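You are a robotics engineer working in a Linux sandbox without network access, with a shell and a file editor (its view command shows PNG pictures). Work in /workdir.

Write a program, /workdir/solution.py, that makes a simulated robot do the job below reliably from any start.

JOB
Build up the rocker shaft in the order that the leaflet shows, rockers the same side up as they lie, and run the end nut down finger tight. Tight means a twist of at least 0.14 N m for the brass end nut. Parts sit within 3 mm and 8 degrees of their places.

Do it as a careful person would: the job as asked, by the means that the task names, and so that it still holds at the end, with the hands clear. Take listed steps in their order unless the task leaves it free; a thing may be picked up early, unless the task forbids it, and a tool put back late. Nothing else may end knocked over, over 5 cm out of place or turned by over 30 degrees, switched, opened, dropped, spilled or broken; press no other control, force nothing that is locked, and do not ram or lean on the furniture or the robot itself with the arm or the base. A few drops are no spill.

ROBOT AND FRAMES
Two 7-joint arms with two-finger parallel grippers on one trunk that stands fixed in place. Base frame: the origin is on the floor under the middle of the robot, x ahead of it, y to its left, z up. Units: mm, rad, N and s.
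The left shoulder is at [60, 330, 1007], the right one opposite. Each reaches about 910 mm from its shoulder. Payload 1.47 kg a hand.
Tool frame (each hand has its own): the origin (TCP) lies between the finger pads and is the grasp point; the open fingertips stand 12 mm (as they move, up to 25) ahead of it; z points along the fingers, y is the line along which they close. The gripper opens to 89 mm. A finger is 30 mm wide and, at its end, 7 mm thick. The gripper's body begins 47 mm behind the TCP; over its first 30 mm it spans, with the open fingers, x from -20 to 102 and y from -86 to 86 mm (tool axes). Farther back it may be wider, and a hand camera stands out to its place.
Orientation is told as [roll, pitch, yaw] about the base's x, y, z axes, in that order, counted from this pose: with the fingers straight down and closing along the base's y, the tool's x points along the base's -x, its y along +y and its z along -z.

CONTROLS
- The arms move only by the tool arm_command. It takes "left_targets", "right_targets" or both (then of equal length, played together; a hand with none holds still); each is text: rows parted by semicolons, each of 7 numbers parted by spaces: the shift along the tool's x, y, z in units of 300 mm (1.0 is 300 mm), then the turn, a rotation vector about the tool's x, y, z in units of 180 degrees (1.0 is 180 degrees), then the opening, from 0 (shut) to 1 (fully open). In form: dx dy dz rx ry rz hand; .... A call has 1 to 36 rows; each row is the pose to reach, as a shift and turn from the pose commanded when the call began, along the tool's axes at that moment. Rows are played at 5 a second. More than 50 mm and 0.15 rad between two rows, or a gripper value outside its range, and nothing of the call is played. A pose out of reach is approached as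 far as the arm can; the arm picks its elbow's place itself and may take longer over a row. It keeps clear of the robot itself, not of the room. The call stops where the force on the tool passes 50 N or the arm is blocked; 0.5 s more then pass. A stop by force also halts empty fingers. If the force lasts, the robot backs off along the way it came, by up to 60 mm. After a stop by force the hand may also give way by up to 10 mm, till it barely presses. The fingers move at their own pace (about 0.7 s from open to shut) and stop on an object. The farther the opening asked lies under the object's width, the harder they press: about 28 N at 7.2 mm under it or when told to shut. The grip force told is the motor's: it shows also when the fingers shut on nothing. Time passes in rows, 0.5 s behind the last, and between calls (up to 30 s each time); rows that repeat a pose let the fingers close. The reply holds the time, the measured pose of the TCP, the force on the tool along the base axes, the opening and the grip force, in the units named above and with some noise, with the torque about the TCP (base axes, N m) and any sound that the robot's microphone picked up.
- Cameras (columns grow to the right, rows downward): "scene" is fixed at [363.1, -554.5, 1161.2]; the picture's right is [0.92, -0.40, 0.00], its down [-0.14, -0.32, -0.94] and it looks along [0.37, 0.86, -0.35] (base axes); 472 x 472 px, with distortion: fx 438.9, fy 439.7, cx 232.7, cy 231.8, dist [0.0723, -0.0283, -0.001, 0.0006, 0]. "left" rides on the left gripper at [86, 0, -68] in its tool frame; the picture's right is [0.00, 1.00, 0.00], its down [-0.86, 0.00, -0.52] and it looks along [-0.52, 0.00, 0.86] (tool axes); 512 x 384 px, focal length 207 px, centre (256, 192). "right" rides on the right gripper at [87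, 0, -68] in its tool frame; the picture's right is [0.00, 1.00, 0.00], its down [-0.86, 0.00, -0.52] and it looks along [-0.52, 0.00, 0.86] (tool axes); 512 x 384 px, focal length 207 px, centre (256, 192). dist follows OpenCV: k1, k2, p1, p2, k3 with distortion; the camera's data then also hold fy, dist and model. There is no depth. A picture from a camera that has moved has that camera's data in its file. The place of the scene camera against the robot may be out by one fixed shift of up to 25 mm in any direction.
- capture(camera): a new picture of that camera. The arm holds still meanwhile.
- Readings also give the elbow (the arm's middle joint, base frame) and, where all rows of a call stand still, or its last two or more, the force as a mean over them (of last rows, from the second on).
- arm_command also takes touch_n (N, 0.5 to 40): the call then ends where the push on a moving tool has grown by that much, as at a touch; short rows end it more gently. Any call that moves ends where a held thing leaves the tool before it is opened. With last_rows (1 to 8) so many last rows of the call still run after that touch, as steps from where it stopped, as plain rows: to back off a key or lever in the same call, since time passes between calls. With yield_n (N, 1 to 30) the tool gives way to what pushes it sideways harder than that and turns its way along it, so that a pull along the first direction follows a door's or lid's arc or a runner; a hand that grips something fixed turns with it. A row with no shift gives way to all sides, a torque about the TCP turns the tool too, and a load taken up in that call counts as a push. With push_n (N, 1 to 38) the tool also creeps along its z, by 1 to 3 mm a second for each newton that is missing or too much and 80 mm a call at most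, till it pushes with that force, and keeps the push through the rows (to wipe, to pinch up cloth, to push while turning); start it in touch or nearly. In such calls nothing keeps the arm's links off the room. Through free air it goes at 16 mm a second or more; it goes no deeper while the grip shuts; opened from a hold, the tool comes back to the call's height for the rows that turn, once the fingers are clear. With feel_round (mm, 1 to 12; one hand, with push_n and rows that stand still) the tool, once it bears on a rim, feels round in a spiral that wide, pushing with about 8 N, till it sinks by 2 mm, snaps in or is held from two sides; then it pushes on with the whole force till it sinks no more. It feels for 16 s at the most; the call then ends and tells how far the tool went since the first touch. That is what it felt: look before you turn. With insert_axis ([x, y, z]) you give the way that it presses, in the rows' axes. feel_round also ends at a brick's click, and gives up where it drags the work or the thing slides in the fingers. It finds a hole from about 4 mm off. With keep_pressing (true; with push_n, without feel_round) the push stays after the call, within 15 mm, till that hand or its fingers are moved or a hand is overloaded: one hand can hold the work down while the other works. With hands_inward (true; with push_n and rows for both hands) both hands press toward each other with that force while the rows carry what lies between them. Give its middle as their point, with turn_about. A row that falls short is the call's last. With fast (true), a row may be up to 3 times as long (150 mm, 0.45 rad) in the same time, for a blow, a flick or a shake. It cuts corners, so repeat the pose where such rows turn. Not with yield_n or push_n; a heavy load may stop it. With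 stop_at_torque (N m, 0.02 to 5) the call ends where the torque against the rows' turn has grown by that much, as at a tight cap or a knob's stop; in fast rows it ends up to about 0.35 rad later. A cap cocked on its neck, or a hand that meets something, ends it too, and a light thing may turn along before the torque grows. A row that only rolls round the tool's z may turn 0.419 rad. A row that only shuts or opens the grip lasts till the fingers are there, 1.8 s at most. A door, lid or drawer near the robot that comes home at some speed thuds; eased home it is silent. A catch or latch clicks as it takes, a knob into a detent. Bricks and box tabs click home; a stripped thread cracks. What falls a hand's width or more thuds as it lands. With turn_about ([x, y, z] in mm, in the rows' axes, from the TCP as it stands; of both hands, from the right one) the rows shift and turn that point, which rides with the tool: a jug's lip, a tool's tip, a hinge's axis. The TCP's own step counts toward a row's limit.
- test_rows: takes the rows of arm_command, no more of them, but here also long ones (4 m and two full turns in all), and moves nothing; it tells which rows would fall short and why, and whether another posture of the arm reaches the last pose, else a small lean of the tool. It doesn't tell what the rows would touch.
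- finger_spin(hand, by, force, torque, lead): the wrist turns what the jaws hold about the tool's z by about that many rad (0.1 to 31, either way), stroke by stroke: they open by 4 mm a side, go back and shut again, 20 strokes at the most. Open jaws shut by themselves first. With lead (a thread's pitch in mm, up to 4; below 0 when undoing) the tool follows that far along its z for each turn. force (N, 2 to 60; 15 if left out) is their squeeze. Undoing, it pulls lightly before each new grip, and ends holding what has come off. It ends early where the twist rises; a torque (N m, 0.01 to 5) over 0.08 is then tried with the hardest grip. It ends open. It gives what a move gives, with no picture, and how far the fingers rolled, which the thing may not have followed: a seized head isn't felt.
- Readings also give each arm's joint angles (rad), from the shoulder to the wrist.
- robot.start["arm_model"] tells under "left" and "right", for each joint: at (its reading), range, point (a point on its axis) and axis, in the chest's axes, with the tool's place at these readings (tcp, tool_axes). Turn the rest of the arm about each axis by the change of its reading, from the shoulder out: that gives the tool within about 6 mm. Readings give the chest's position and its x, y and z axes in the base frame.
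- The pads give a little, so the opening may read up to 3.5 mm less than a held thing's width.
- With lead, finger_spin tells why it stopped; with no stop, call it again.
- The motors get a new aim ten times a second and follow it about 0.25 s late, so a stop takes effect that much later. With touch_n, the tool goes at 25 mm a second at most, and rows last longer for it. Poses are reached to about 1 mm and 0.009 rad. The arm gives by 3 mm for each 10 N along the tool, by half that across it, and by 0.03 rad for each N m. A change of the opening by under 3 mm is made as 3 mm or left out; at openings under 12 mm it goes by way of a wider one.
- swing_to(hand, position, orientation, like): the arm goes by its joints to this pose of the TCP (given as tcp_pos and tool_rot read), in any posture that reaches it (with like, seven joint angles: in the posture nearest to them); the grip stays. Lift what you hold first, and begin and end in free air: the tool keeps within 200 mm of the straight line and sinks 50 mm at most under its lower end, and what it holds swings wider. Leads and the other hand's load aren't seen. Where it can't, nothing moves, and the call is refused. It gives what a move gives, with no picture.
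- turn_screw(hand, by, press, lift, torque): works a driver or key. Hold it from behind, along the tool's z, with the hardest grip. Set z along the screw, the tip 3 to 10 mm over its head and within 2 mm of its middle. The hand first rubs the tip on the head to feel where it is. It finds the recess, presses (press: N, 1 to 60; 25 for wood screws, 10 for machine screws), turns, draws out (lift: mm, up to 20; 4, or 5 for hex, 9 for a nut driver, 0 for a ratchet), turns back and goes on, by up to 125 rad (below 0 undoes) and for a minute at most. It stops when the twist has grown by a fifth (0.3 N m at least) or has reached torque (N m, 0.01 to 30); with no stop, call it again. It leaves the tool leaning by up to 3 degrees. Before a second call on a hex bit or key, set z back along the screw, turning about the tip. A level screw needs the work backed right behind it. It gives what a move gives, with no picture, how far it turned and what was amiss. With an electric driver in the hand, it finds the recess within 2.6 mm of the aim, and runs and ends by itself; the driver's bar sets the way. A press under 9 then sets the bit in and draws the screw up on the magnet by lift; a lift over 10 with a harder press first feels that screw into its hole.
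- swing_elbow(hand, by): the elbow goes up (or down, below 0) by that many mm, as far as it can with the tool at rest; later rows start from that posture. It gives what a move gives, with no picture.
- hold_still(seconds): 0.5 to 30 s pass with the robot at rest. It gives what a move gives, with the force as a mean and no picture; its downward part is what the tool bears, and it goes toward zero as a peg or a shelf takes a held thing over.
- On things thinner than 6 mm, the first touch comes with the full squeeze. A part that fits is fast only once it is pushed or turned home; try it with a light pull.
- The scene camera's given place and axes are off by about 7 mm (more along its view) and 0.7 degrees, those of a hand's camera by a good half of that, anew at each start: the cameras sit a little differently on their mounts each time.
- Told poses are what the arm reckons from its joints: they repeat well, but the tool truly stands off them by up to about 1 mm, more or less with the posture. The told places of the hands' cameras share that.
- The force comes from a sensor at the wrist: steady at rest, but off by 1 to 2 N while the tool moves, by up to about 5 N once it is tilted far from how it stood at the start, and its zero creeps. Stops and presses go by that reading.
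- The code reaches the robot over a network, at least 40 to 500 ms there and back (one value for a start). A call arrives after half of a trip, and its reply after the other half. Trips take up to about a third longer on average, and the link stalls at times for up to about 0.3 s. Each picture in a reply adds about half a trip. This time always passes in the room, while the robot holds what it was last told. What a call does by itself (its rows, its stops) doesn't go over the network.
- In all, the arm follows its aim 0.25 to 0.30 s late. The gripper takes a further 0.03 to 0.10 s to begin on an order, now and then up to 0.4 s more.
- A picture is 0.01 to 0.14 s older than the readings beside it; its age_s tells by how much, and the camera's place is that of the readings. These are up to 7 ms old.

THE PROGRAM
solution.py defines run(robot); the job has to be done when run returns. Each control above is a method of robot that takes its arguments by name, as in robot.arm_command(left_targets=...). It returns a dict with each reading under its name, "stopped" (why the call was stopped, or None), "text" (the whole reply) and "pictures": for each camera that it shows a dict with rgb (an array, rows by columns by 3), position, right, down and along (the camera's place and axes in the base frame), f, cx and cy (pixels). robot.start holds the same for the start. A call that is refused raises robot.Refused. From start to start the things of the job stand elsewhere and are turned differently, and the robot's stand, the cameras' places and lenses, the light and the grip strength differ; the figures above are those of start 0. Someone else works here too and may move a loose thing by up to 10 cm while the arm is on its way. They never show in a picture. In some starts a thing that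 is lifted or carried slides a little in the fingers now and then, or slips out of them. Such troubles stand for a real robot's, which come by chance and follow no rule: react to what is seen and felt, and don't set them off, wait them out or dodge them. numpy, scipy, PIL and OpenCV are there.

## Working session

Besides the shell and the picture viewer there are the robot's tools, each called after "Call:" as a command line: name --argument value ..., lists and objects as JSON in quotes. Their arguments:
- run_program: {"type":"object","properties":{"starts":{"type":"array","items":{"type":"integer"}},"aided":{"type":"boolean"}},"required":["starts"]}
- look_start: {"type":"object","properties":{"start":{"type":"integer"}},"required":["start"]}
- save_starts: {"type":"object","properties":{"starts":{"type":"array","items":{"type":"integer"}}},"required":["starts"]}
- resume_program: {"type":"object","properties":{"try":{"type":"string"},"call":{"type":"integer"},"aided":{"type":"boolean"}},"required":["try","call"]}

Start 0 reads:
t: 0.0
left_tcp_pos: [388.6, 252.0, 1075.7]
left_tool_rot: [0.002, -0.003, 0.002]
left_wrist_force: [0.0, 0.0, 0.0]
left_moment: [0.0, 0.0, 0.0]
left_width: 88.8
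left_finger_force: 0.1
left_joint angles: [1.433, -0.813, -0.782, 2.145, -0.541, 1.63, -2.34]
left_elbow: [70.9, 521.0, 1235.0]
right_tcp_pos: [386.3, -66.6, 1082.9]
right_tool_rot: [0.0, 0.0, -0.002]
right_wrist_force: [0.0, 0.0, 0.0]
right_moment: [0.0, 0.0, 0.0]
right_width: 88.8
right_finger_force: 0.1
right_joint angles: [0.651, -0.201, 0.026, 1.923, 0.005, 1.419, -2.466]
right_elbow: [52.8, -333.1, 1305.0]
chest position: [-0.1, 0.0, 1007.0]
chest axes: [[1.0, 0.0, 0.0], [0.0, 1.0, 0.0], [0.0, 0.0, 1.0]]
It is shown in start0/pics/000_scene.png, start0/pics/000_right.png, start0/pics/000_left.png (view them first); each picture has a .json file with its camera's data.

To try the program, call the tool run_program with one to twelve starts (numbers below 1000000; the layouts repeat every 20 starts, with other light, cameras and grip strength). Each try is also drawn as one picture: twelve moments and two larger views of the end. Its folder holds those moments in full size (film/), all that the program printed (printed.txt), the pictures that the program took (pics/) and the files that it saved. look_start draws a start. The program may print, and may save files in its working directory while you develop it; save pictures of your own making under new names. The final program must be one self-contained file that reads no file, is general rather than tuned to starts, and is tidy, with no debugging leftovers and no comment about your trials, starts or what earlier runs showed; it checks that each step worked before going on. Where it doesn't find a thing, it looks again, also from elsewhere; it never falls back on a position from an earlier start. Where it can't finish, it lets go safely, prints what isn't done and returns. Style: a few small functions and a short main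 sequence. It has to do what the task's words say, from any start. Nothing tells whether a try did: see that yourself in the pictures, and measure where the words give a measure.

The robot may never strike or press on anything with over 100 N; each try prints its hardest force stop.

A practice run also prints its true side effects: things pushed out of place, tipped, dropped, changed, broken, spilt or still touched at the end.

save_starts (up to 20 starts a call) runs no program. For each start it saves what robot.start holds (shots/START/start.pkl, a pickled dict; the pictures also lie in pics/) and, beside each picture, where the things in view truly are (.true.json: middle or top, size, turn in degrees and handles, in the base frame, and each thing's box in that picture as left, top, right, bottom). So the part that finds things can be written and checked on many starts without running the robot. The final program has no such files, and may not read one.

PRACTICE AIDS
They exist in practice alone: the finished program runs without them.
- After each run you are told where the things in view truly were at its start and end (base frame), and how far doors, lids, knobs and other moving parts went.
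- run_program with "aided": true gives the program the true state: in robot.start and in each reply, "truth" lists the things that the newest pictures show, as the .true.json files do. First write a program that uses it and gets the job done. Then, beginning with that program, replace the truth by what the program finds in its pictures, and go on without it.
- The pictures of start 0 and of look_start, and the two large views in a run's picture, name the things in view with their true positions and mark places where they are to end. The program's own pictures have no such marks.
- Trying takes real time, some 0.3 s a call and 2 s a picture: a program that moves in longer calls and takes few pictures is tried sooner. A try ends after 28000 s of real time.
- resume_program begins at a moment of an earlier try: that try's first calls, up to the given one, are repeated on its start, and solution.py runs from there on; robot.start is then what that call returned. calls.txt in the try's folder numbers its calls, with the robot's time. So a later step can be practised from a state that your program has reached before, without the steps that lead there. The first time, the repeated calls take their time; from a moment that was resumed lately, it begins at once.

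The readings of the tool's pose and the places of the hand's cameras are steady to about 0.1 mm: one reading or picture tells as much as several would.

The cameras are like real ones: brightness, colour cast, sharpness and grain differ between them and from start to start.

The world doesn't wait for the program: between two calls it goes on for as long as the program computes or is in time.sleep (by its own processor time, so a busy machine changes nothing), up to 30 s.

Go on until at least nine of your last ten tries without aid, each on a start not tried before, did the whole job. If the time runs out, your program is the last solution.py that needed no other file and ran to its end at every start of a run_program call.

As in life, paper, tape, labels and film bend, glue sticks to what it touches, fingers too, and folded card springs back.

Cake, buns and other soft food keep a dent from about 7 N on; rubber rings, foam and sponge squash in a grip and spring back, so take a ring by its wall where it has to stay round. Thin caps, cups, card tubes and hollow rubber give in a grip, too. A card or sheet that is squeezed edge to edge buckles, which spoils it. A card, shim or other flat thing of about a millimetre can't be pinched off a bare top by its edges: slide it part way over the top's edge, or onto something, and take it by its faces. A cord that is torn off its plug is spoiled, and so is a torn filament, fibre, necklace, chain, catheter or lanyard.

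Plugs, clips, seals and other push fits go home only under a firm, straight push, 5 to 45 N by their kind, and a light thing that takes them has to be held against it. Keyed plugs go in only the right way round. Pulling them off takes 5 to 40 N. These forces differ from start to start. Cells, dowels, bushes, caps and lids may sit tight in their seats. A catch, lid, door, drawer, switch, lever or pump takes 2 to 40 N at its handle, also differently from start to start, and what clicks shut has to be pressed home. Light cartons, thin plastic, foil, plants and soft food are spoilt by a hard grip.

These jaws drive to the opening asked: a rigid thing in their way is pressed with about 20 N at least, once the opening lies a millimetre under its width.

```bash
cd /workdir; ls -laR . | head -50; for f in start0/pics/*.json; do echo $f; cat $f; echo; done; nproc; free -g; python3 -V
```

```text
.:
total 16
drwxr-xr-x  4 agent agent 4096 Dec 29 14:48 .
drwxr-xr-x 22 root  root  4096 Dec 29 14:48 ..
drwxr-xr-x  2 agent agent 4096 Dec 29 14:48 pics
drwxr-xr-x  3 agent agent 4096 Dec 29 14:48 start0

./pics:
total 8
drwxr-xr-x 2 agent agent 4096 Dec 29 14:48 .
drwxr-xr-x 4 agent agent 4096 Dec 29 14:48 ..

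./start0:
total 12
drwxr-xr-x 3 agent agent 4096 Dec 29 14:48 .
drwxr-xr-x 4 agent agent 4096 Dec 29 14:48 ..
drwxr-xr-x 2 agent agent 4096 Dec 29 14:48 pics

./start0/pics:
total 900
drwxr-xr-x 2 agent agent   4096 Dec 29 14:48 .
drwxr-xr-x 3 agent agent   4096 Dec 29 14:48 ..
-rw-r--r-- 1 agent agent    193 Jan  1  1970 000_left.json
-rw-r--r-- 1 agent agent 271507 Jan  1  1970 000_left.png
-rw-r--r-- 1 agent agent    193 Jan  1  1970 000_right.json
-rw-r--r-- 1 agent agent 315260 Jan  1  1970 000_right.png
-rw-r--r-- 1 agent agent    273 Jan  1  1970 000_scene.json
-rw-r--r-- 1 agent agent 310786 Jan  1  1970 000_scene.png
start0/pics/000_left.json
{"position": [302.9, 253.0, 1143.1], "right": [-0.001, 1.0, 0.0032], "down": [0.8546, -0.0008, 0.5192], "along": [0.5192, 0.0032, -0.8546], "f": 206.9, "cx": 256.0, "cy": 192.0, "age_s": 0.027}
start0/pics/000_right.json
{"position": [299.8, -65.7, 1150.4], "right": [0.0025, 1.0, 0.0023], "down": [0.8561, -0.0035, 0.5168], "along": [0.5168, 0.0007, -0.8561], "f": 206.9, "cx": 256.0, "cy": 192.0, "age_s": 0.023}
start0/pics/000_scene.json
{"position": [363.1, -554.5, 1161.2], "right": [0.917, -0.3989, 0.0], "down": [-0.1412, -0.3247, -0.9352], "along": [0.373, 0.8576, -0.3541], "f": 438.9, "cx": 232.7, "cy": 231.8, "fy": 439.7, "dist": [0.0723, -0.0283, -0.001, 0.0006, 0], "model": "radial", "age_s": 0.028}
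2
               total        used        free      shared  buff/cache   available
Mem:               3           0           3           0           0           3
Swap:              0           0           0
Python 3.13.15
```

View /workdir/start0/pics/000_scene.png

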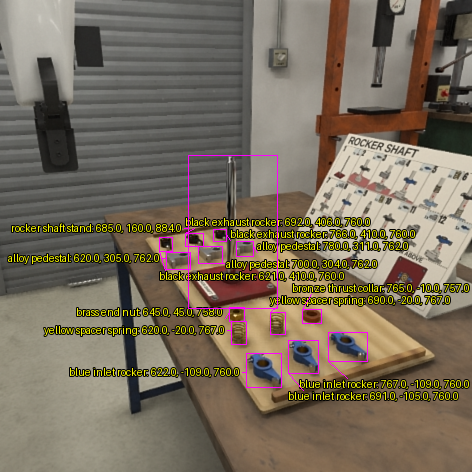

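View /workdir/start0/pics/000_right.png

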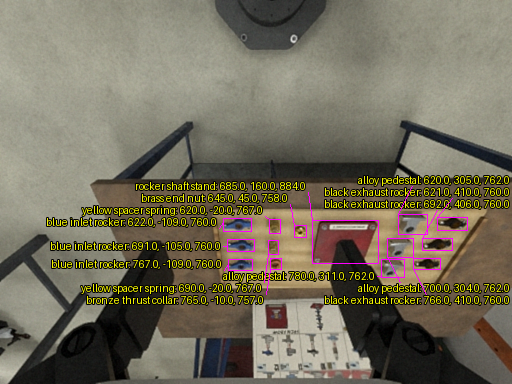

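View /workdir/start0/pics/000_left.png

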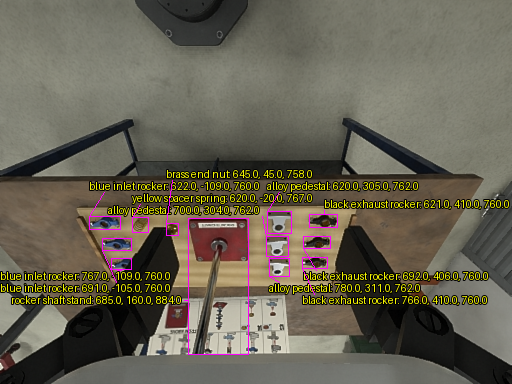

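Call:
save_starts --starts '[0,1,2,3,4,5,6,7,8,9,10,11,12,13,14,15,16,17,18,19]'

```text
shots/0: start.pkl, pics/000_scene.true.json, pics/000_right.true.json, pics/000_left.true.json
shots/1: start.pkl, pics/000_scene.true.json, pics/000_right.true.json, pics/000_left.true.json
shots/2: start.pkl, pics/000_scene.true.json, pics/000_right.true.json, pics/000_left.true.json
shots/3: start.pkl, pics/000_scene.true.json, pics/000_right.true.json, pics/000_left.true.json
shots/4: start.pkl, pics/000_scene.true.json, pics/000_right.true.json, pics/000_left.true.json
shots/5: start.pkl, pics/000_scene.true.json, pics/000_right.true.json, pics/000_left.true.json
shots/6: start.pkl, pics/000_scene.true.json, pics/000_right.true.json, pics/000_left.true.json
shots/7: start.pkl, pics/000_scene.true.json, pics/000_right.true.json, pics/000_left.true.json
shots/8: start.pkl, pics/000_scene.true.json, pics/000_right.true.json, pics/000_left.true.json
shots/9: start.pkl, pics/000_scene.true.json, pics/000_right.true.json, pics/000_left.true.json
shots/10: start.pkl, pics/000_scene.true.json, pics/000_right.true.json, pics/000_left.true.json
shots/11: start.pkl, pics/000_scene.true.json, pics/000_right.true.json, pics/000_left.true.json
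shots/12: start.pkl, pics/000_scene.true.json, pics/000_right.true.json, pics/000_left.true.json
shots/13: start.pkl, pics/000_scene.true.json, pics/000_right.true.json, pics/000_left.true.json
shots/14: start.pkl, pics/000_scene.true.json, pics/000_right.true.json, pics/000_left.true.json
shots/15: start.pkl, pics/000_scene.true.json, pics/000_right.true.json, pics/000_left.true.json
shots/16: start.pkl, pics/000_scene.true.json, pics/000_right.true.json, pics/000_left.true.json
shots/17: start.pkl, pics/000_scene.true.json, pics/000_right.true.json, pics/000_left.true.json
shots/18: start.pkl, pics/000_scene.true.json, pics/000_right.true.json, pics/000_left.true.json
shots/19: start.pkl, pics/000_scene.true.json, pics/000_right.true.json, pics/000_left.true.json
```

```bash
cd /workdir; ls -R shots/0; cat shots/0/pics/000_scene.true.json; echo; python3 -c "
import pickle
s=pickle.load(open('shots/0/start.pkl','rb'))
for k,v in s.items():
    if k=='pictures':
        for c,p in v.items(): print(c,{kk:(vv if kk!='rgb' else vv.shape) for kk,vv in p.items()})
    else: print(k,':',v)
"
```

```text
shots/0:
pics
start.pkl

shots/0/pics:
000_left.json
000_left.png
000_left.true.json
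000_right.json
000_right.png
000_right.true.json
000_scene.json
000_scene.png
000_scene.true.json
{"time_s": 0.0, "things": [{"name": "black exhaust rocker", "centre": [692.0, 406.0, 760.0], "size": [67.0, 29.0, 16.0], "yaw": -82.0, "tilt": 0, "foot_top_z": [752.0, 768.0], "box": [185, 233, 203, 246]}, {"name": "alloy pedestal", "centre": [700.0, 304.0, 762.0], "size": [54.0, 48.0, 20.0], "yaw": -86.0, "tilt": 0, "foot_top_z": [752.0, 772.0], "box": [198, 246, 222, 263]}, {"name": "blue inlet rocker", "centre": [767.0, -109.0, 760.0], "size": [67.0, 29.0, 16.0], "yaw": -85.0, "tilt": 0, "foot_top_z": [752.0, 768.0], "box": [328, 332, 367, 361]}, {"name": "yellow spacer spring", "centre": [620.0, -20.0, 767.0], "size": [25.0, 25.0, 30.0], "yaw": -90.0, "tilt": 0, "foot_top_z": [752.0, 782.0], "box": [231, 321, 246, 344]}, {"name": "black exhaust rocker", "centre": [621.0, 410.0, 760.0], "size": [67.0, 29.0, 16.0], "yaw": -96.0, "tilt": 0, "foot_top_z": [752.0, 768.0], "box": [159, 237, 172, 251]}, {"name": "alloy pedestal", "centre": [780.0, 311.0, 762.0], "size": [54.0, 48.0, 20.0], "yaw": -95.0, "tilt": 0, "foot_top_z": [752.0, 772.0], "box": [236, 241, 253, 256]}, {"name": "blue inlet rocker", "centre": [691.0, -105.0, 760.0], "size": [67.0, 29.0, 16.0], "yaw": -98.0, "tilt": 0, "foot_top_z": [752.0, 768.0], "box": [288, 340, 318, 373]}, {"name": "yellow spacer spring", "centre": [690.0, -20.0, 767.0], "size": [25.0, 25.0, 30.0], "yaw": -90.0, "tilt": 0, "foot_top_z": [752.0, 782.0], "box": [270, 312, 285, 334]}, {"name": "black exhaust rocker", "centre": [766.0, 410.0, 760.0], "size": [67.0, 29.0, 16.0], "yaw": -94.0, "tilt": 0, "foot_top_z": [752.0, 768.0], "box": [213, 229, 226, 241]}, {"name": "alloy pedestal", "centre": [620.0, 305.0, 762.0], "size": [54.0, 48.0,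 20.0], "yaw": -90.0, "tilt": 0, "foot_top_z": [752.0, 772.0], "box": [166, 252, 190, 269]}, {"name": "blue inlet rocker", "centre": [622.0, -109.0, 760.0], "size": [67.0, 29.0, 16.0], "yaw": -86.0, "tilt": 0, "foot_top_z": [752.0, 768.0], "box": [246, 353, 281, 387]}, {"name": "bronze thrust collar", "centre": [765.0, -10.0, 757.0], "size": [31.0, 31.0, 10.0], "yaw": -90.0, "tilt": 0, "foot_top_z": [752.0, 762.0], "box": [302, 309, 321, 323]}, {"name": "brass end nut", "centre": [645.0, 45.0, 758.0], "size": [26.0, 30.0, 12.0], "yaw": -90.0, "tilt": 0, "foot_top_z": [752.0, 764.0], "box": [229, 307, 244, 321]}, {"name": "rocker shaft stand", "centre": [685.0, 160.0, 884.0], "size": [140.0, 140.0, 264.0], "yaw": -90.0, "tilt": 0, "foot_top_z": [752.0, 1016.0], "box": [188, 155, 277, 308]}]}
stopped : None
text : t: 0.0
left_tcp_pos: [388.6, 252.0, 1075.7]
left_tool_rot: [0.002, -0.003, 0.002]
left_wrist_force: [0.0, 0.0, 0.0]
left_moment: [0.0, 0.0, 0.0]
left_width: 88.8
left_finger_force: 0.1
left_joint angles: [1.433, -0.813, -0.782, 2.145, -0.541, 1.63, -2.34]
left_elbow: [70.9, 521.0, 1235.0]
right_tcp_pos: [386.3, -66.6, 1082.9]
right_tool_rot: [0.0, 0.0, -0.002]
right_wrist_force: [0.0, 0.0, 0.0]
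right_moment: [0.0, 0.0, 0.0]
right_width: 88.8
right_finger_force: 0.1
right_joint angles: [0.651, -0.201, 0.026, 1.923, 0.005, 1.419, -2.466]
right_elbow: [52.8, -333.1, 1305.0]
chest position: [-0.1, 0.0, 1007.0]
chest axes: [[1.0, 0.0, 0.0], [0.0, 1.0, 0.0], [0.0, 0.0, 1.0]]
t : 0.0
left_tcp_pos : [388.6, 252.0, 1075.7]
left_tool_rot : [0.002, -0.003, 0.002]
left_wrist_force : [0.0, 0.0, 0.0]
left_moment : [0.0, 0.0, 0.0]
left_width : 88.8
left_finger_force : 0.1
left_joint angles : [1.433, -0.813, -0.782, 2.145, -0.541, 1.63, -2.34]
left_elbow : [70.9, 521.0, 1235.0]
right_tcp_pos : [386.3, -66.6, 1082.9]
right_tool_rot : [0.0, 0.0, -0.002]
right_wrist_force : [0.0, 0.0, 0.0]
right_moment : [0.0, 0.0, 0.0]
right_width : 88.8
right_finger_force : 0.1
right_joint angles : [0.651, -0.201, 0.026, 1.923, 0.005, 1.419, -2.466]
right_elbow : [52.8, -333.1, 1305.0]
chest position : [-0.1, 0.0, 1007.0]
chest axes : [[1.0, 0.0, 0.0], [0.0, 1.0, 0.0], [0.0, 0.0, 1.0]]
scene {'position': array([ 363.1, -554.5, 1161.2]), 'right': array([ 0.917 , -0.3989,  0.    ]), 'down': array([-0.1412, -0.3247, -0.9352]), 'along': array([ 0.373 ,  0.8576, -0.3541]), 'f': 438.9, 'cx': 232.7, 'cy': 231.8, 'fy': 439.7, 'dist': array([ 0.0723, -0.0283, -0.001 ,  0.0006,  0.    ]), 'model': 'radial', 'age_s': 0.028, 'rgb': (472, 472, 3)}
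right {'position': array([ 299.8,  -65.7, 1150.4]), 'right': array([0.0025, 1.    , 0.0023]), 'down': array([ 0.8561, -0.0035,  0.5168]), 'along': array([ 5.168e-01,  7.000e-04, -8.561e-01]), 'f': 206.9, 'cx': 256.0, 'cy': 192.0, 'age_s': 0.023, 'rgb': (384, 512, 3)}
left {'position': array([ 302.9,  253. , 1143.1]), 'right': array([-0.001 ,  1.    ,  0.0032]), 'down': array([ 8.546e-01, -8.000e-04,  5.192e-01]), 'along': array([ 0.5192,  0.0032, -0.8546]), 'f': 206.9, 'cx': 256.0, 'cy': 192.0, 'age_s': 0.027, 'rgb': (384, 512, 3)}
arm_model : {'left': {'at': [1.43257, -0.81385, -0.78103, 2.14536, -0.54158, 1.62961, -2.34101], 'range': [[-3.05433, 3.05433], [-2.02458, 2.05949], [-3.05433, 3.05433], [-0.05236, 3.15905], [-3.05433, 3.05433], [-1.65806, 3.10669], [-3.05433, 3.05433]], 'point': [[60.0, 330.0, 0.0], [60.0, 330.0, 0.0], [30.7, 540.9, 201.2], [70.8, 520.7, 228.3], [334.9, 306.2, 315.3], [334.9, 306.2, 315.3], [388.3, 251.9, 218.4]], 'axis': [[0.0, 0.0, -1.0], [0.9905, 0.1378, 0.0], [0.1001, -0.72, -0.6868], [0.6368, 0.5767, -0.5117], [-0.6962, 0.7154, -0.0601], [0.7165, 0.6976, 0.0033], [-0.0033, -0.0014, 1.0]], 'slides': [False, False, False, False, False, False, False], 'tcp': [388.7, 252.1, 68.6], 'tool_axes': [[-1.0, -0.0018, -0.0033], [-0.0018, 1.0, 0.0014], [0.0033, 0.0014, -1.0]]}, 'right': {'at': [0.65031, -0.20159, 0.02531, 1.92353, 0.00541, 1.41878, -2.46528], 'range': [[-3.05433, 3.05433], [-2.02458, 2.05949], [-3.05433, 3.05433], [-0.05236, 3.15905], [-3.05433, 3.05433], [-1.65806, 3.10669], [-3.05433, 3.05433]], 'point': [[60.0, -330.0, 0.0], [60.0, -330.0, 0.0], [13.3, -365.5, 287.1], [53.4, -333.3, 297.6], [326.8, -114.3, 322.6], [326.8, -114.3, 322.6], [386.2, -66.8, 225.7]], 'axis': [[0.0, 0.0, 1.0], [-0.6054, 0.7959, 0.0], [-0.1593, -0.1212, 0.9798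], [-0.625, 0.7806, -0.0051], [0.7722, 0.6173, -0.1506], [-0.6244, 0.7811, 0.0003], [0.0005, 0.0007, -1.0]], 'slides': [False, False, False, False, False, False, False], 'tcp': [386.3, -66.7, 75.9], 'tool_axes': [[-1.0, 0.0019, -0.0005], [0.0019, 1.0, 0.0007], [0.0005, 0.0007, -1.0]]}}
```

```bash
cd /workdir; mkdir -p v; python3 -c "
from PIL import Image
import pickle, numpy as np
for part in range(2):
    W=Image.new('RGB',(472*4,472*3))
    for i in range(10):
        s=pickle.load(open(f'shots/{i+part*10}/start.pkl','rb'))
        W.paste(Image.fromarray(s['pictures']['scene']['rgb']),((i%4)*472,(i//4)*472))
    W.save(f'v/scenes{part}.png')
"
```

```text
(no output)
```

View /workdir/v/scenes0.png

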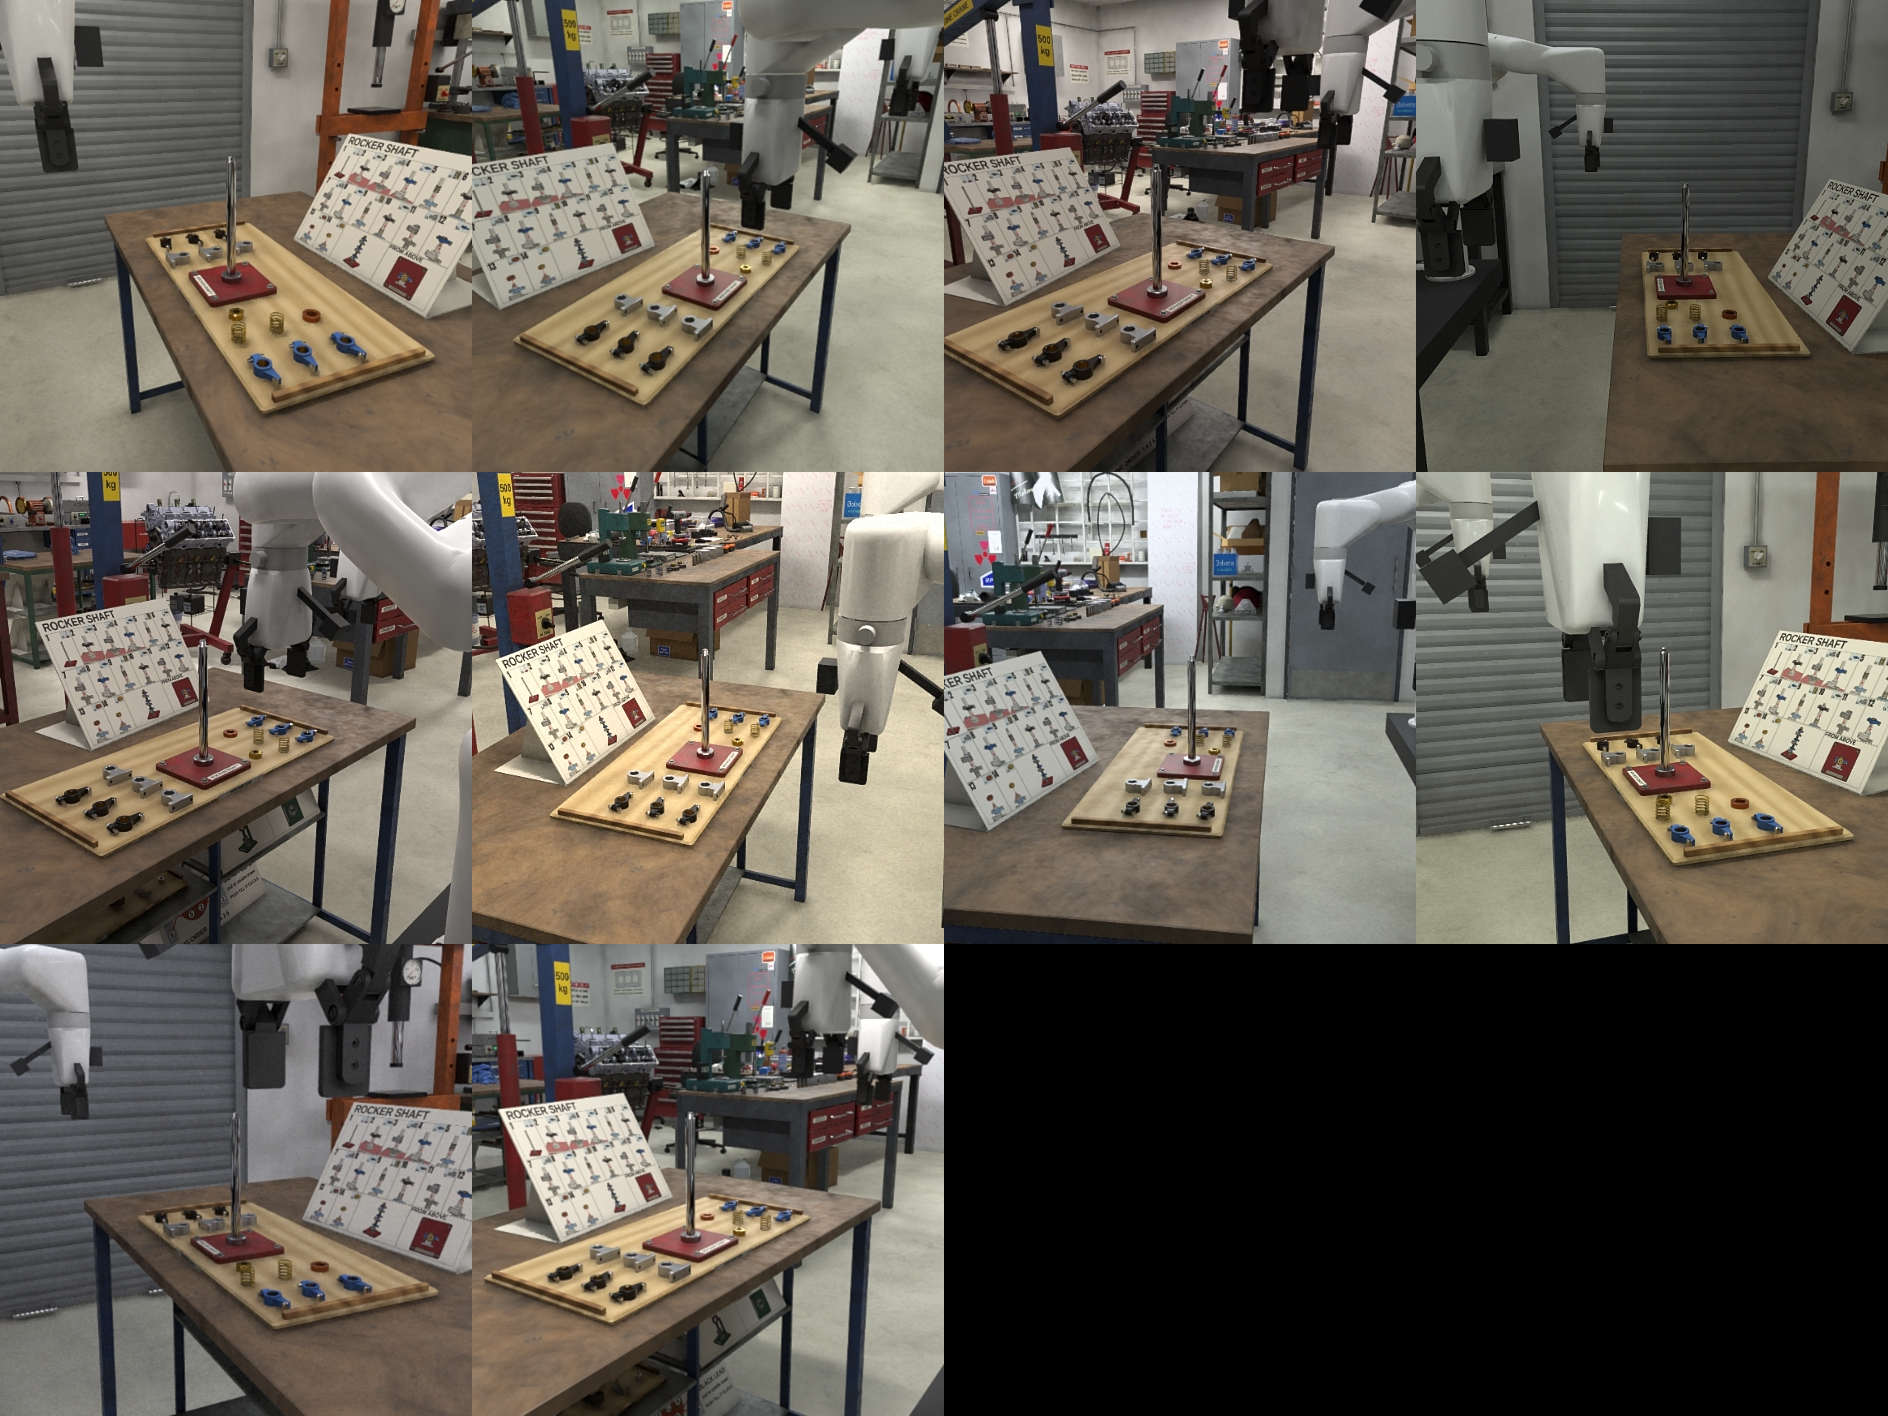

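View /workdir/v/scenes1.png

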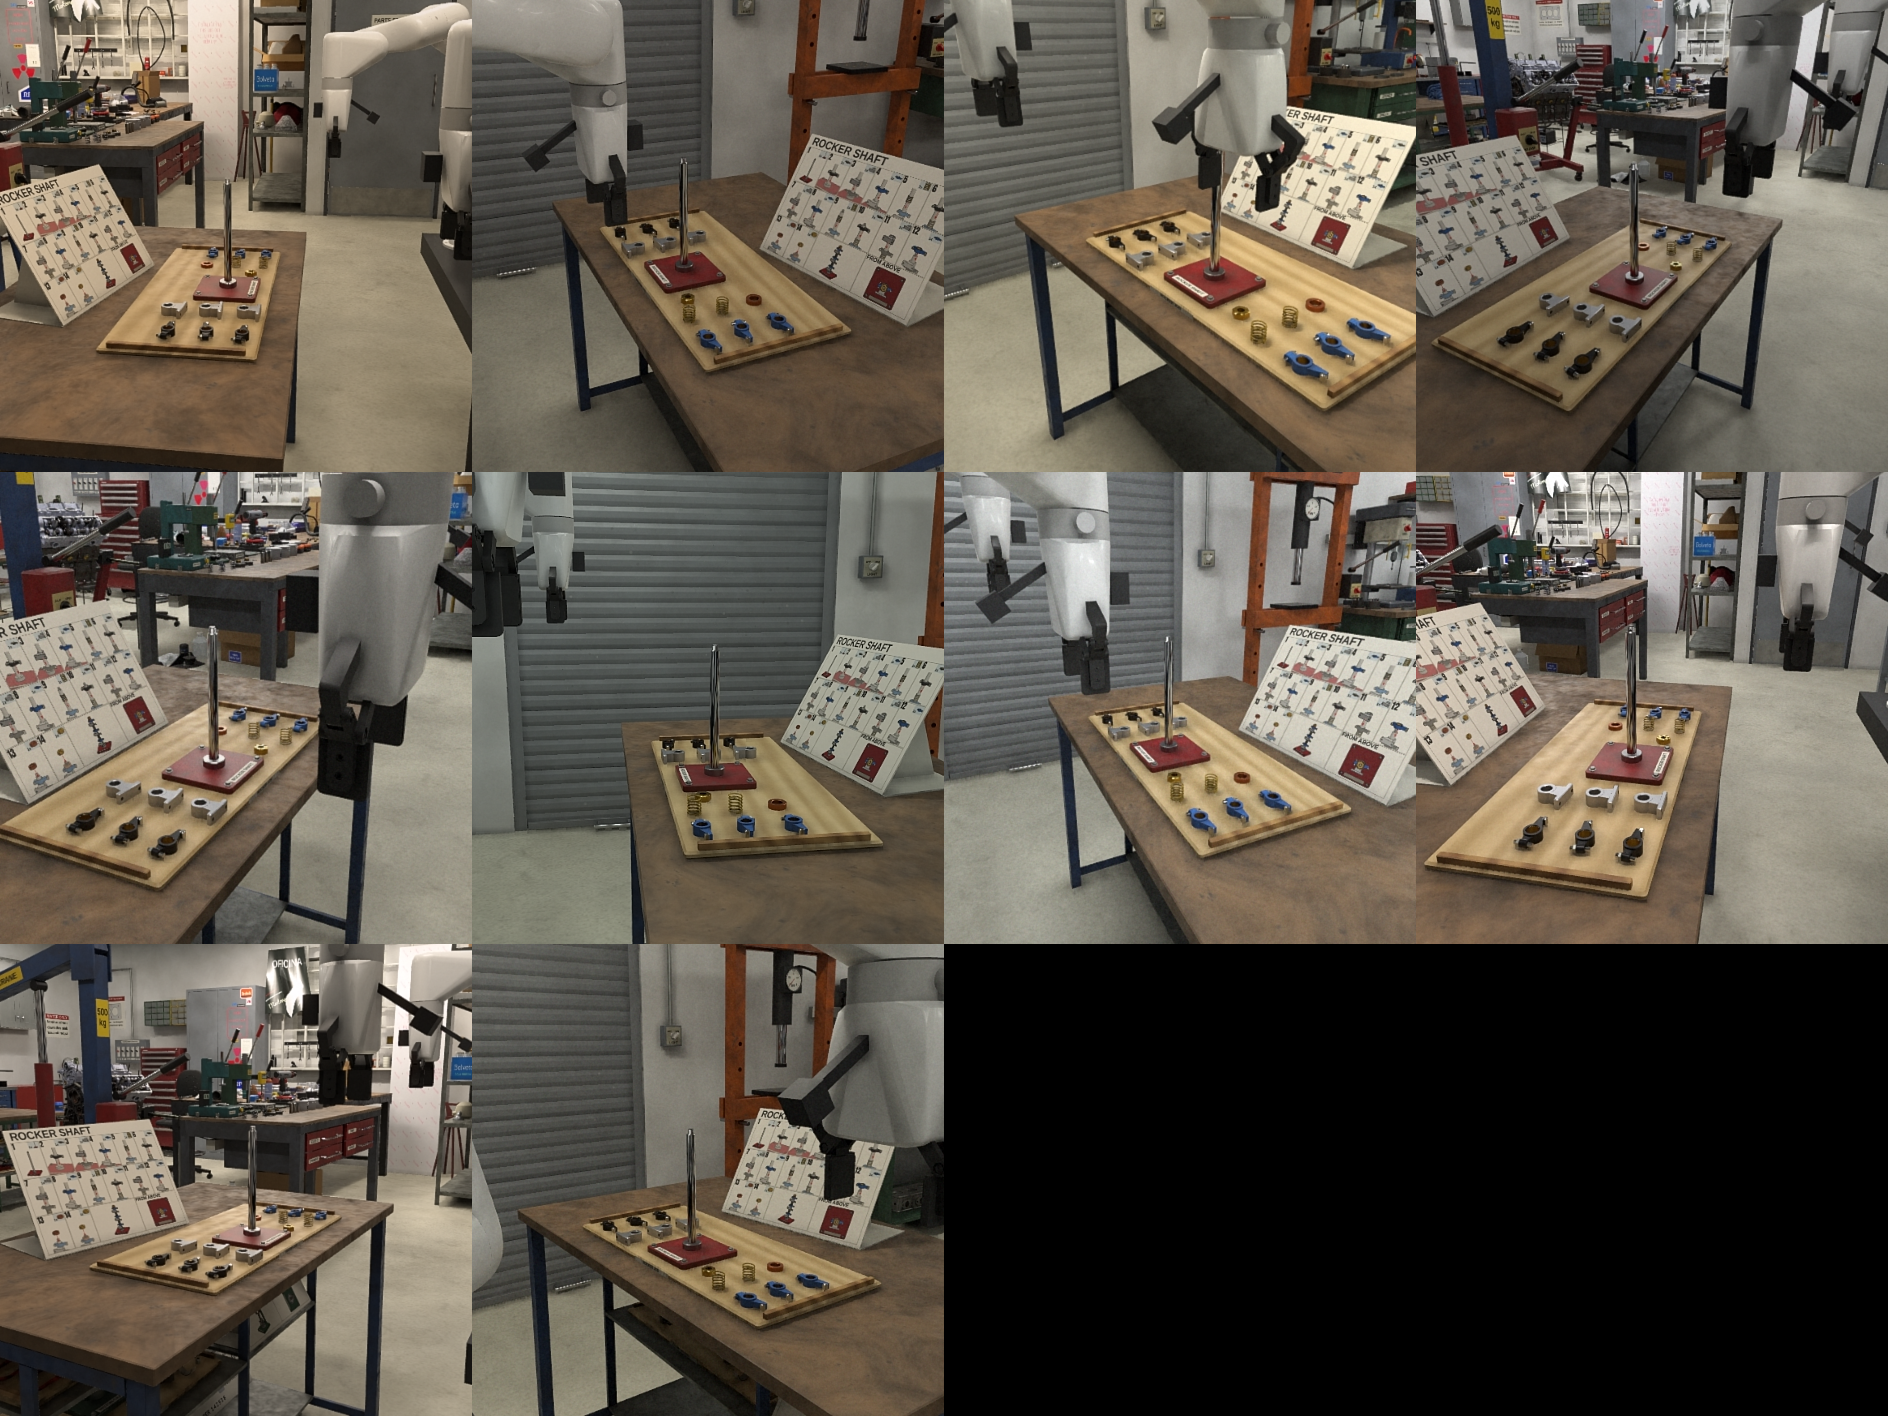

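```bash
cd /workdir; python3 -c "
import json,pickle
for i in range(20):
    T={}
    for c in ['scene','left','right']:
        for t in json.load(open(f'shots/{i}/pics/000_{c}.true.json'))['things']:
            T[(t['name'],tuple(t['centre']))]=t
    s=pickle.load(open(f'shots/{i}/start.pkl','rb'))
    print('---',i,s['left_tcp_pos'],s['right_tcp_pos'],s['chest position'],s['pictures']['scene']['position'])
    by={}
    for k in sorted(T):
        t=T[k]; by.setdefault((t['name'],tuple(t['size'])),[]).append((*[int(x) for x in t['centre']],int(t['yaw'])))
    for k,v in by.items(): print('  ',k[0][:14],[int(x) for x in k[1]],v)
" > v/layouts.txt; head -60 v/layouts.txt; grep -- --- v/layouts.txt; grep 'rocker shaft' v/layouts.txt
```

```text
--- 0 [388.6, 252.0, 1075.7] [386.3, -66.6, 1082.9] [-0.1, 0.0, 1007.0] [ 363.1 -554.5 1161.2]
   alloy pedestal [54, 48, 20] [(620, 305, 762, -90), (700, 304, 762, -86), (780, 311, 762, -95)]
   black exhaust  [67, 29, 16] [(621, 410, 760, -96), (692, 406, 760, -82), (766, 410, 760, -94)]
   blue inlet roc [67, 29, 16] [(622, -109, 760, -86), (691, -105, 760, -98), (767, -109, 760, -85)]
   brass end nut [26, 30, 12] [(645, 45, 758, -90)]
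   bronze thrust  [31, 31, 10] [(765, -10, 757, -90)]
   rocker shaft s [140, 140, 264] [(685, 160, 884, -90)]
   yellow spacer  [25, 25, 30] [(620, -20, 767, -90), (690, -20, 767, -90)]
--- 1 [482.1, 322.8, 1014.9] [384.1, -75.5, 1122.8] [0.1, -0.2, 1007.2] [ 277.8  838.8 1199.4]
   alloy pedestal [54, 48, 20] [(620, 305, 762, -90), (700, 304, 762, -86), (780, 311, 762, -95)]
   black exhaust  [67, 29, 16] [(621, 410, 760, -96), (692, 405, 760, -82), (766, 410, 760, -94)]
   blue inlet roc [67, 29, 16] [(622, -110, 760, -86), (691, -105, 760, -98), (767, -110, 760, -85)]
   brass end nut [26, 30, 12] [(645, 45, 758, -90)]
   bronze thrust  [31, 31, 10] [(765, -10, 757, -90)]
   rocker job boa [660, 300, 24] [(735, 160, 752, -90)]
   rocker shaft s [140, 140, 264] [(685, 160, 884, -90)]
   yellow spacer  [25, 25, 30] [(620, -20, 767, -90), (690, -20, 767, -90)]
--- 2 [397.1, 318.2, 1121.4] [451.9, -96.1, 1051.4] [0.0, 0.1, 1007.0] [ 196.8  774.1 1110.3]
   alloy pedestal [54, 48, 20] [(620, 305, 762, -90), (700, 304, 762, -86), (780, 311, 762, -95)]
   black exhaust  [67, 29, 16] [(621, 410, 760, -96), (692, 406, 760, -82), (766, 410, 760, -94)]
   blue inlet roc [67, 29, 16] [(622, -109, 760, -86), (691, -105, 760, -98), (767, -109, 760, -85)]
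   brass end nut [26, 30, 12] [(645, 45, 758, -90)]
   bronze thrust  [31, 31, 10] [(765, -10, 757, -90)]
   rocker shaft s [140, 140, 264] [(685, 160, 884, -90)]
   yellow spacer  [25, 25, 30] [(620, -20, 767, -90), (690, -20, 767, -90)]
--- 3 [457.0, 307.5, 1041.9] [401.2, -539.5, 1060.2] [0.1, 0.1, 1007.1] [ 573.3 -998.2 1183.4]
   alloy pedestal [54, 48, 20] [(620, 305, 762, -90), (700, 304, 762, -86), (780, 311, 762, -95)]
   black exhaust  [67, 29, 16] [(621, 410, 760, -96), (692, 405, 760, -82), (766, 410, 760, -94)]
   blue inlet roc [67, 29, 16] [(622, -110, 760, -86), (691, -105, 760, -98), (767, -110, 760, -85)]
   brass end nut [26, 30, 12] [(645, 45, 758, -90)]
   bronze thrust  [31, 31, 10] [(765, -10, 757, -90)]
   rocker job boa [660, 300, 24] [(735, 160, 752, -90)]
   rocker shaft s [140, 140, 264] [(685, 160, 884, -90)]
   yellow spacer  [25, 25, 30] [(620, -20, 767, -90), (690, -20, 767, -90)]
--- 4 [401.7, 303.0, 1035.4] [511.2, -91.2, 1038.1] [0.0, -0.1, 1007.1] [-135.1  981.6 1277.2]
   alloy pedestal [54, 48, 20] [(620, 305, 762, -90), (700, 304, 762, -86), (780, 311, 762, -95)]
   black exhaust  [67, 29, 16] [(621, 410, 760, -96), (692, 405, 760, -82), (766, 410, 760, -94)]
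   blue inlet roc [67, 29, 16] [(622, -110, 760, -86), (691, -105, 760, -98), (767, -110, 760, -85)]
   brass end nut [26, 30, 12] [(645, 45, 758, -90)]
   bronze thrust  [31, 31, 10] [(765, -10, 757, -90)]
   rocker job boa [660, 300, 24] [(735, 160, 752, -90)]
   rocker shaft s [140, 140, 264] [(685, 160, 884, -90)]
   yellow spacer  [25, 25, 30] [(620, -20, 767, -90), (690, -20, 767, -90)]
--- 5 [293.4, 655.7, 1042.2] [380.5, -93.5, 1105.1] [-0.0, 0.0, 1007.2] [ 225.  1404.9 1372.7]
   alloy pedestal [54, 48, 20] [(620, 305, 762, -90), (700, 304, 762, -86), (780, 311, 762, -95)]
   black exhaust  [67, 29, 16] [(621, 410, 760, -96), (692, 406, 760, -82), (766, 410, 760, -94)]
   blue inlet roc [67, 29, 16] [(622, -109, 760, -86), (691, -105, 760, -98), (767, -109, 760, -85)]
   brass end nut [26, 30, 12] [(645, 45, 758, -90)]
   bronze thrust  [31, 31, 10] [(765, -10, 757, -90)]
   yellow spacer  [25, 25, 30] [(620, -20, 767, -90), (690, -20, 767, -90)]
--- 6 [293.2, 655.8, 1057.7] [383.4, -80.0, 1063.4] [-0.1, -0.1, 1007.1] [ 489.5 1521.7 1244.9]
   alloy pedestal [54, 48, 20] [(620, 305, 762, -90), (700, 304, 762, -86), (780, 311, 762, -95)]
   black exhaust  [67, 29, 16] [(621, 410, 760, -96), (692, 405, 760, -82), (766, 410, 760, -94)]
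   blue inlet roc [67, 29, 16] [(622, -110, 760, -86), (691, -105, 760, -98), (767, -110, 760, -85)]
   brass end nut [26, 30, 12] [(645, 45, 758, -90)]
   bronze thrust  [31, 31, 10] [(765, -10, 757, -90)]
   yellow spacer  [25, 25, 30] [(620, -20, 767, -90), (690, -20, 767, -90)]
--- 7 [359.9, 291.1, 1095.7] [401.5, -539.5, 1074.4] [0.0, 0.0, 1006.8] [ 327.9 -955.2 1157.9]
   alloy pedestal [54, 48, 20] [(620, 305, 762, -90), (700, 304, 762, -86), (780, 311, 762, -95)]
   black exhaust  [67, 29, 16] [(621, 410, 760, -96), (692, 406, 760, -82), (766, 410, 760, -94)]
--- 0 [388.6, 252.0, 1075.7] [386.3, -66.6, 1082.9] [-0.1, 0.0, 1007.0] [ 363.1 -554.5 1161.2]
--- 1 [482.1, 322.8, 1014.9] [384.1, -75.5, 1122.8] [0.1, -0.2, 1007.2] [ 277.8  838.8 1199.4]
--- 2 [397.1, 318.2, 1121.4] [451.9, -96.1, 1051.4] [0.0, 0.1, 1007.0] [ 196.8  774.1 1110.3]
--- 3 [457.0, 307.5, 1041.9] [401.2, -539.5, 1060.2] [0.1, 0.1, 1007.1] [ 573.3 -998.2 1183.4]
--- 4 [401.7, 303.0, 1035.4] [511.2, -91.2, 1038.1] [0.0, -0.1, 1007.1] [-135.1  981.6 1277.2]
--- 5 [293.4, 655.7, 1042.2] [380.5, -93.5, 1105.1] [-0.0, 0.0, 1007.2] [ 225.  1404.9 1372.7]
--- 6 [293.2, 655.8, 1057.7] [383.4, -80.0, 1063.4] [-0.1, -0.1, 1007.1] [ 489.5 1521.7 1244.9]
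--- 7 [359.9, 291.1, 1095.7] [401.5, -539.5, 1074.4] [0.0, 0.0, 1006.8] [ 327.9 -955.2 1157.9]
--- 8 [425.0, 323.5, 1017.2] [400.9, -539.9, 1111.6] [0.1, 0.1, 1007.1] [ 190.6 -909.7 1119.3]
--- 9 [377.6, 267.8, 1113.0] [443.2, -134.0, 1034.7] [0.0, -0.0, 1007.0] [  -5.1 1097.7 1159.4]
--- 10 [293.6, 655.4, 1027.8] [450.5, -107.2, 1045.6] [-0.0, -0.2, 1007.0] [ 500.  1508.3 1260.3]
--- 11 [293.6, 655.3, 1063.5] [447.8, -117.5, 1046.1] [-0.1, -0.1, 1007.0] [ 232.4 -923.8 1359.3]
--- 12 [368.3, 279.5, 1080.2] [521.2, -61.3, 1026.5] [-0.0, -0.1, 1007.0] [ 145.8 -473.4 1191.3]
--- 13 [422.8, 302.2, 1058.9] [380.3, -93.8, 1085.7] [-0.1, 0.0, 1006.9] [ 280.7  828.  1194.9]
--- 14 [293.3, 655.8, 1058.8] [443.0, -132.5, 1063.9] [0.1, -0.1, 1006.9] [ 189.1 1045.8 1222.8]
--- 15 [392.3, 245.1, 1066.9] [401.3, -540.2, 1107.0] [-0.1, -0.1, 1006.9] [  474.4 -1010.1  1129.2]
--- 16 [386.3, 254.6, 1104.2] [446.5, -121.4, 1023.2] [0.1, 0.2, 1007.2] [ 339.4 -611.  1143.7]
--- 17 [428.4, 318.9, 1017.6] [377.4, -104.5, 1072.6] [-0.1, 0.2, 1006.9] [ 489.1  934.8 1151.9]
--- 18 [293.1, 655.3, 1119.0] [378.8, -97.3, 1109.5] [0.0, 0.1, 1007.0] [  24.8 1409.3 1153.4]
--- 19 [293.3, 655.8, 1060.0] [401.1, -539.4, 1066.0] [-0.1, -0.2, 1007.0] [   6.6 -830.1 1186.8]
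   rocker shaft s [140, 140, 264] [(685, 160, 884, -90)]
   rocker shaft s [140, 140, 264] [(685, 160, 884, -90)]
   rocker shaft s [140, 140, 264] [(685, 160, 884, -90)]
   rocker shaft s [140, 140, 264] [(685, 160, 884, -90)]
   rocker shaft s [140, 140, 264] [(685, 160, 884, -90)]
   rocker shaft s [140, 140, 264] [(685, 160, 884, -90)]
   rocker shaft s [140, 140, 264] [(685, 160, 884, -90)]
   rocker shaft s [140, 140, 264] [(685, 160, 884, -90)]
   rocker shaft s [140, 140, 264] [(685, 160, 884, -90)]
   rocker shaft s [140, 140, 264] [(685, 160, 884, -90)]
   rocker shaft s [140, 140, 264] [(685, 160, 884, -90)]
   rocker shaft s [140, 140, 264] [(685, 160, 884, -90)]
   rocker shaft s [140, 140, 264] [(685, 160, 884, -90)]
```

```bash
cd /workdir; grep -v -- --- v/layouts.txt | sort | uniq -c; python3 -c "
from PIL import Image
import pickle, numpy as np
s=pickle.load(open('shots/12/start.pkl','rb'))
Image.fromarray(s['pictures']['scene']['rgb']).crop((270,90,472,280)).resize((1212,1140),Image.LANCZOS).save('v/leaf.png')
for i in range(20):
    s=pickle.load(open(f'shots/{i}/start.pkl','rb'))
    print(i,s['left_tool_rot'],s['right_tool_rot'],s['left_joint angles'],s['right_joint angles'],[ (p['f'],p['rgb'].shape, p.get('dist') is not None) for p in s['pictures'].values()])
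"
```

```text
     20    alloy pedestal [54, 48, 20] [(620, 305, 762, -90), (700, 304, 762, -86), (780, 311, 762, -95)]
     14    black exhaust  [67, 29, 16] [(621, 410, 760, -96), (692, 405, 760, -82), (766, 410, 760, -94)]
      6    black exhaust  [67, 29, 16] [(621, 410, 760, -96), (692, 406, 760, -82), (766, 410, 760, -94)]
      6    blue inlet roc [67, 29, 16] [(622, -109, 760, -86), (691, -105, 760, -98), (767, -109, 760, -85)]
     14    blue inlet roc [67, 29, 16] [(622, -110, 760, -86), (691, -105, 760, -98), (767, -110, 760, -85)]
     20    brass end nut [26, 30, 12] [(645, 45, 758, -90)]
     20    bronze thrust  [31, 31, 10] [(765, -10, 757, -90)]
      6    rocker job boa [660, 300, 24] [(735, 160, 752, -90)]
     13    rocker shaft s [140, 140, 264] [(685, 160, 884, -90)]
     20    yellow spacer  [25, 25, 30] [(620, -20, 767, -90), (690, -20, 767, -90)]
0 [0.002, -0.003, 0.002] [0.0, 0.0, -0.002] [1.433, -0.813, -0.782, 2.145, -0.541, 1.63, -2.34] [0.651, -0.201, 0.026, 1.923, 0.005, 1.419, -2.466] [(438.9, (472, 472, 3), True), (206.9, (384, 512, 3), False), (206.9, (384, 512, 3), False)]
1 [0.0, 0.0, 0.0] [-0.002, -0.002, -0.002] [-1.56, 0.81, 1.981, 2.046, -0.728, 1.511, -2.517] [0.67, -0.208, -0.002, 1.815, -0.003, 1.534, -2.471] [(419.7, (472, 472, 3), True), (206.9, (384, 512, 3), False), (206.9, (384, 512, 3), False)]
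2 [0.002, 0.0, 0.002] [-0.002, 0.0, 0.002] [1.408, -0.866, -0.784, 1.984, -0.586, 1.808, -2.459] [0.532, -0.077, 0.005, 1.885, -0.002, 1.335, -2.606] [(443.7, (472, 472, 3), True), (206.9, (384, 512, 3), False), (206.9, (384, 512, 3), False)]
3 [0.0, 0.0, 0.0] [0.0, 0.0, 0.0] [1.189, -0.511, -0.913, 2.093, -0.403, 1.395, -2.724] [-0.852, -0.278, 0.262, 2.049, 0.073, 1.361, 2.525] [(502.1, (472, 472, 3), True), (206.9, (384, 512, 3), False), (206.9, (384, 512, 3), False)]
4 [0.0, 0.0, 0.0] [0.002, 0.0, 0.0] [1.114, -0.716, -0.766, 2.26, -0.476, 1.456, -2.595] [0.096, 0.115, 0.415, 1.71, -0.045, 1.325, -2.62] [(630.7, (472, 472, 3), True), (206.9, (384, 512, 3), False), (206.9, (384, 512, 3), False)]
5 [0.0, 0.0, 0.0] [0.0, 0.0, 0.0] [-0.611, -0.279, -0.298, 2.1, -0.082, 1.311, 2.265] [0.815, -0.267, -0.15, 1.918, -0.04, 1.487, -2.468] [(630.7, (472, 472, 3), True), (206.9, (384, 512, 3), False), (206.9, (384, 512, 3), False)]
6 [0.0, 0.0, 0.0] [0.0, 0.0, 0.0] [-0.969, -0.267, 0.017, 2.058, 0.005, 1.351, 2.187] [0.768, -0.241, -0.096, 2.016, -0.023, 1.365, -2.463] [(630.7, (472, 472, 3), True), (206.9, (384, 512, 3), False), (206.9, (384, 512, 3), False)]
7 [0.0, 0.0, 0.0] [0.0, 0.0, 0.0] [1.4, -0.965, -0.703, 2.152, -0.576, 1.784, -2.328] [-0.873, -0.276, 0.276, 2.007, 0.075, 1.401, 2.522] [(630.7, (472, 472, 3), True), (206.9, (384, 512, 3), False), (206.9, (384, 512, 3), False)]
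8 [0.0, 0.0, 0.0] [-0.002, -0.002, -0.002] [-1.007, -0.609, 0.815, 2.251, 0.44, 1.358, 2.752] [-0.853, -0.264, 0.253, 1.892, 0.065, 1.504, 2.531] [(630.0, (472, 472, 3), True), (206.9, (384, 512, 3), False), (206.9, (384, 512, 3), False)]
9 [0.0, -0.004, 0.0] [0.002, -0.002, -0.002] [1.459, -0.86, -0.733, 2.054, -0.546, 1.766, -2.33] [1.004, -0.187, -0.487, 2.023, -0.091, 1.285, -2.592] [(630.7, (472, 472, 3), True), (206.9, (384, 512, 3), False), (206.9, (384, 512, 3), False)]
10 [-0.002, 0.0, 0.0] [0.0, 0.0, 0.0] [-0.604, -0.276, -0.305, 2.138, -0.086, 1.271, 2.267] [0.539, -0.101, -0.017, 1.927, -0.002, 1.316, -2.62] [(630.7, (472, 472, 3), True), (206.9, (384, 512, 3), False), (206.9, (384, 512, 3), False)]
11 [0.0, 0.0, -0.002] [0.0, 0.0, -0.002] [-0.965, -0.267, 0.014, 2.04, 0.003, 1.368, 2.189] [0.723, -0.129, -0.208, 1.951, -0.028, 1.316, -2.616] [(603.6, (472, 472, 3), True), (206.9, (384, 512, 3), False), (206.9, (384, 512, 3), False)]
12 [0.0, 0.0, 0.0] [0.0, 0.0, 0.0] [0.846, -0.658, -0.475, 2.218, -0.283, 1.529, -2.669] [0.073, 0.215, 0.513, 1.635, -0.108, 1.321, -2.538] [(498.7, (472, 472, 3), True), (206.9, (384, 512, 3), False), (206.9, (384, 512, 3), False)]
13 [0.0, 0.0, 0.0] [0.0, -0.002, 0.0] [0.949, -0.536, -0.675, 2.15, -0.328, 1.433, -2.749] [0.841, -0.278, -0.175, 1.983, -0.049, 1.431, -2.461] [(419.6, (472, 472, 3), True), (206.9, (384, 512, 3), False), (206.9, (384, 512, 3), False)]
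14 [0.0, 0.0, 0.0] [0.0, 0.002, -0.002] [-0.616, -0.279, -0.29, 2.053, -0.08, 1.36, 2.264] [0.986, -0.183, -0.463, 1.937, -0.082, 1.37, -2.594] [(615.9, (472, 472, 3), True), (206.9, (384, 512, 3), False), (206.9, (384, 512, 3), False)]
15 [0.0, 0.0, -0.002] [0.0, 0.0, 0.0] [1.415, -0.777, -0.791, 2.161, -0.522, 1.585, -2.36] [-0.853, -0.265, 0.255, 1.904, 0.066, 1.494, 2.529] [(630.7, (472, 472, 3), True), (206.9, (384, 512, 3), False), (206.9, (384, 512, 3), False)]
16 [0.002, -0.004, 0.0] [0.0, 0.0, 0.0] [1.459, -0.81, -0.757, 2.061, -0.529, 1.71, -2.34] [0.724, -0.134, -0.215, 2.021, -0.03, 1.251, -2.621] [(419.1, (472, 472, 3), True), (206.9, (384, 512, 3), False), (206.9, (384, 512, 3), False)]
17 [-0.002, 0.001, 0.005] [0.0, 0.0, 0.0] [-0.997, -0.592, 0.822, 2.241, 0.433, 1.353, 2.78] [0.937, -0.316, -0.267, 2.046, -0.084, 1.401, -2.445] [(467.1, (472, 472, 3), True), (206.9, (384, 512, 3), False), (206.9, (384, 512, 3), False)]
18 [0.0, 0.0, 0.0] [0.0, 0.0, 0.0] [-0.895, -0.25, -0.045, 1.866, -0.01, 1.525, 2.203] [0.817, -0.276, -0.155, 1.913, -0.042, 1.503, -2.471] [(630.7, (472, 472, 3), True), (206.9, (384, 512, 3), False), (206.9, (384, 512, 3), False)]
19 [0.0, 0.0, 0.0] [0.0, 0.0, 0.0] [-0.466, -0.295, -0.415, 2.047, -0.12, 1.367, 2.3] [-0.836, -0.276, 0.246, 2.033, 0.068, 1.379, 2.529] [(613.4, (472, 472, 3), True), (206.9, (384, 512, 3), False), (206.9, (384, 512, 3), False)]
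```

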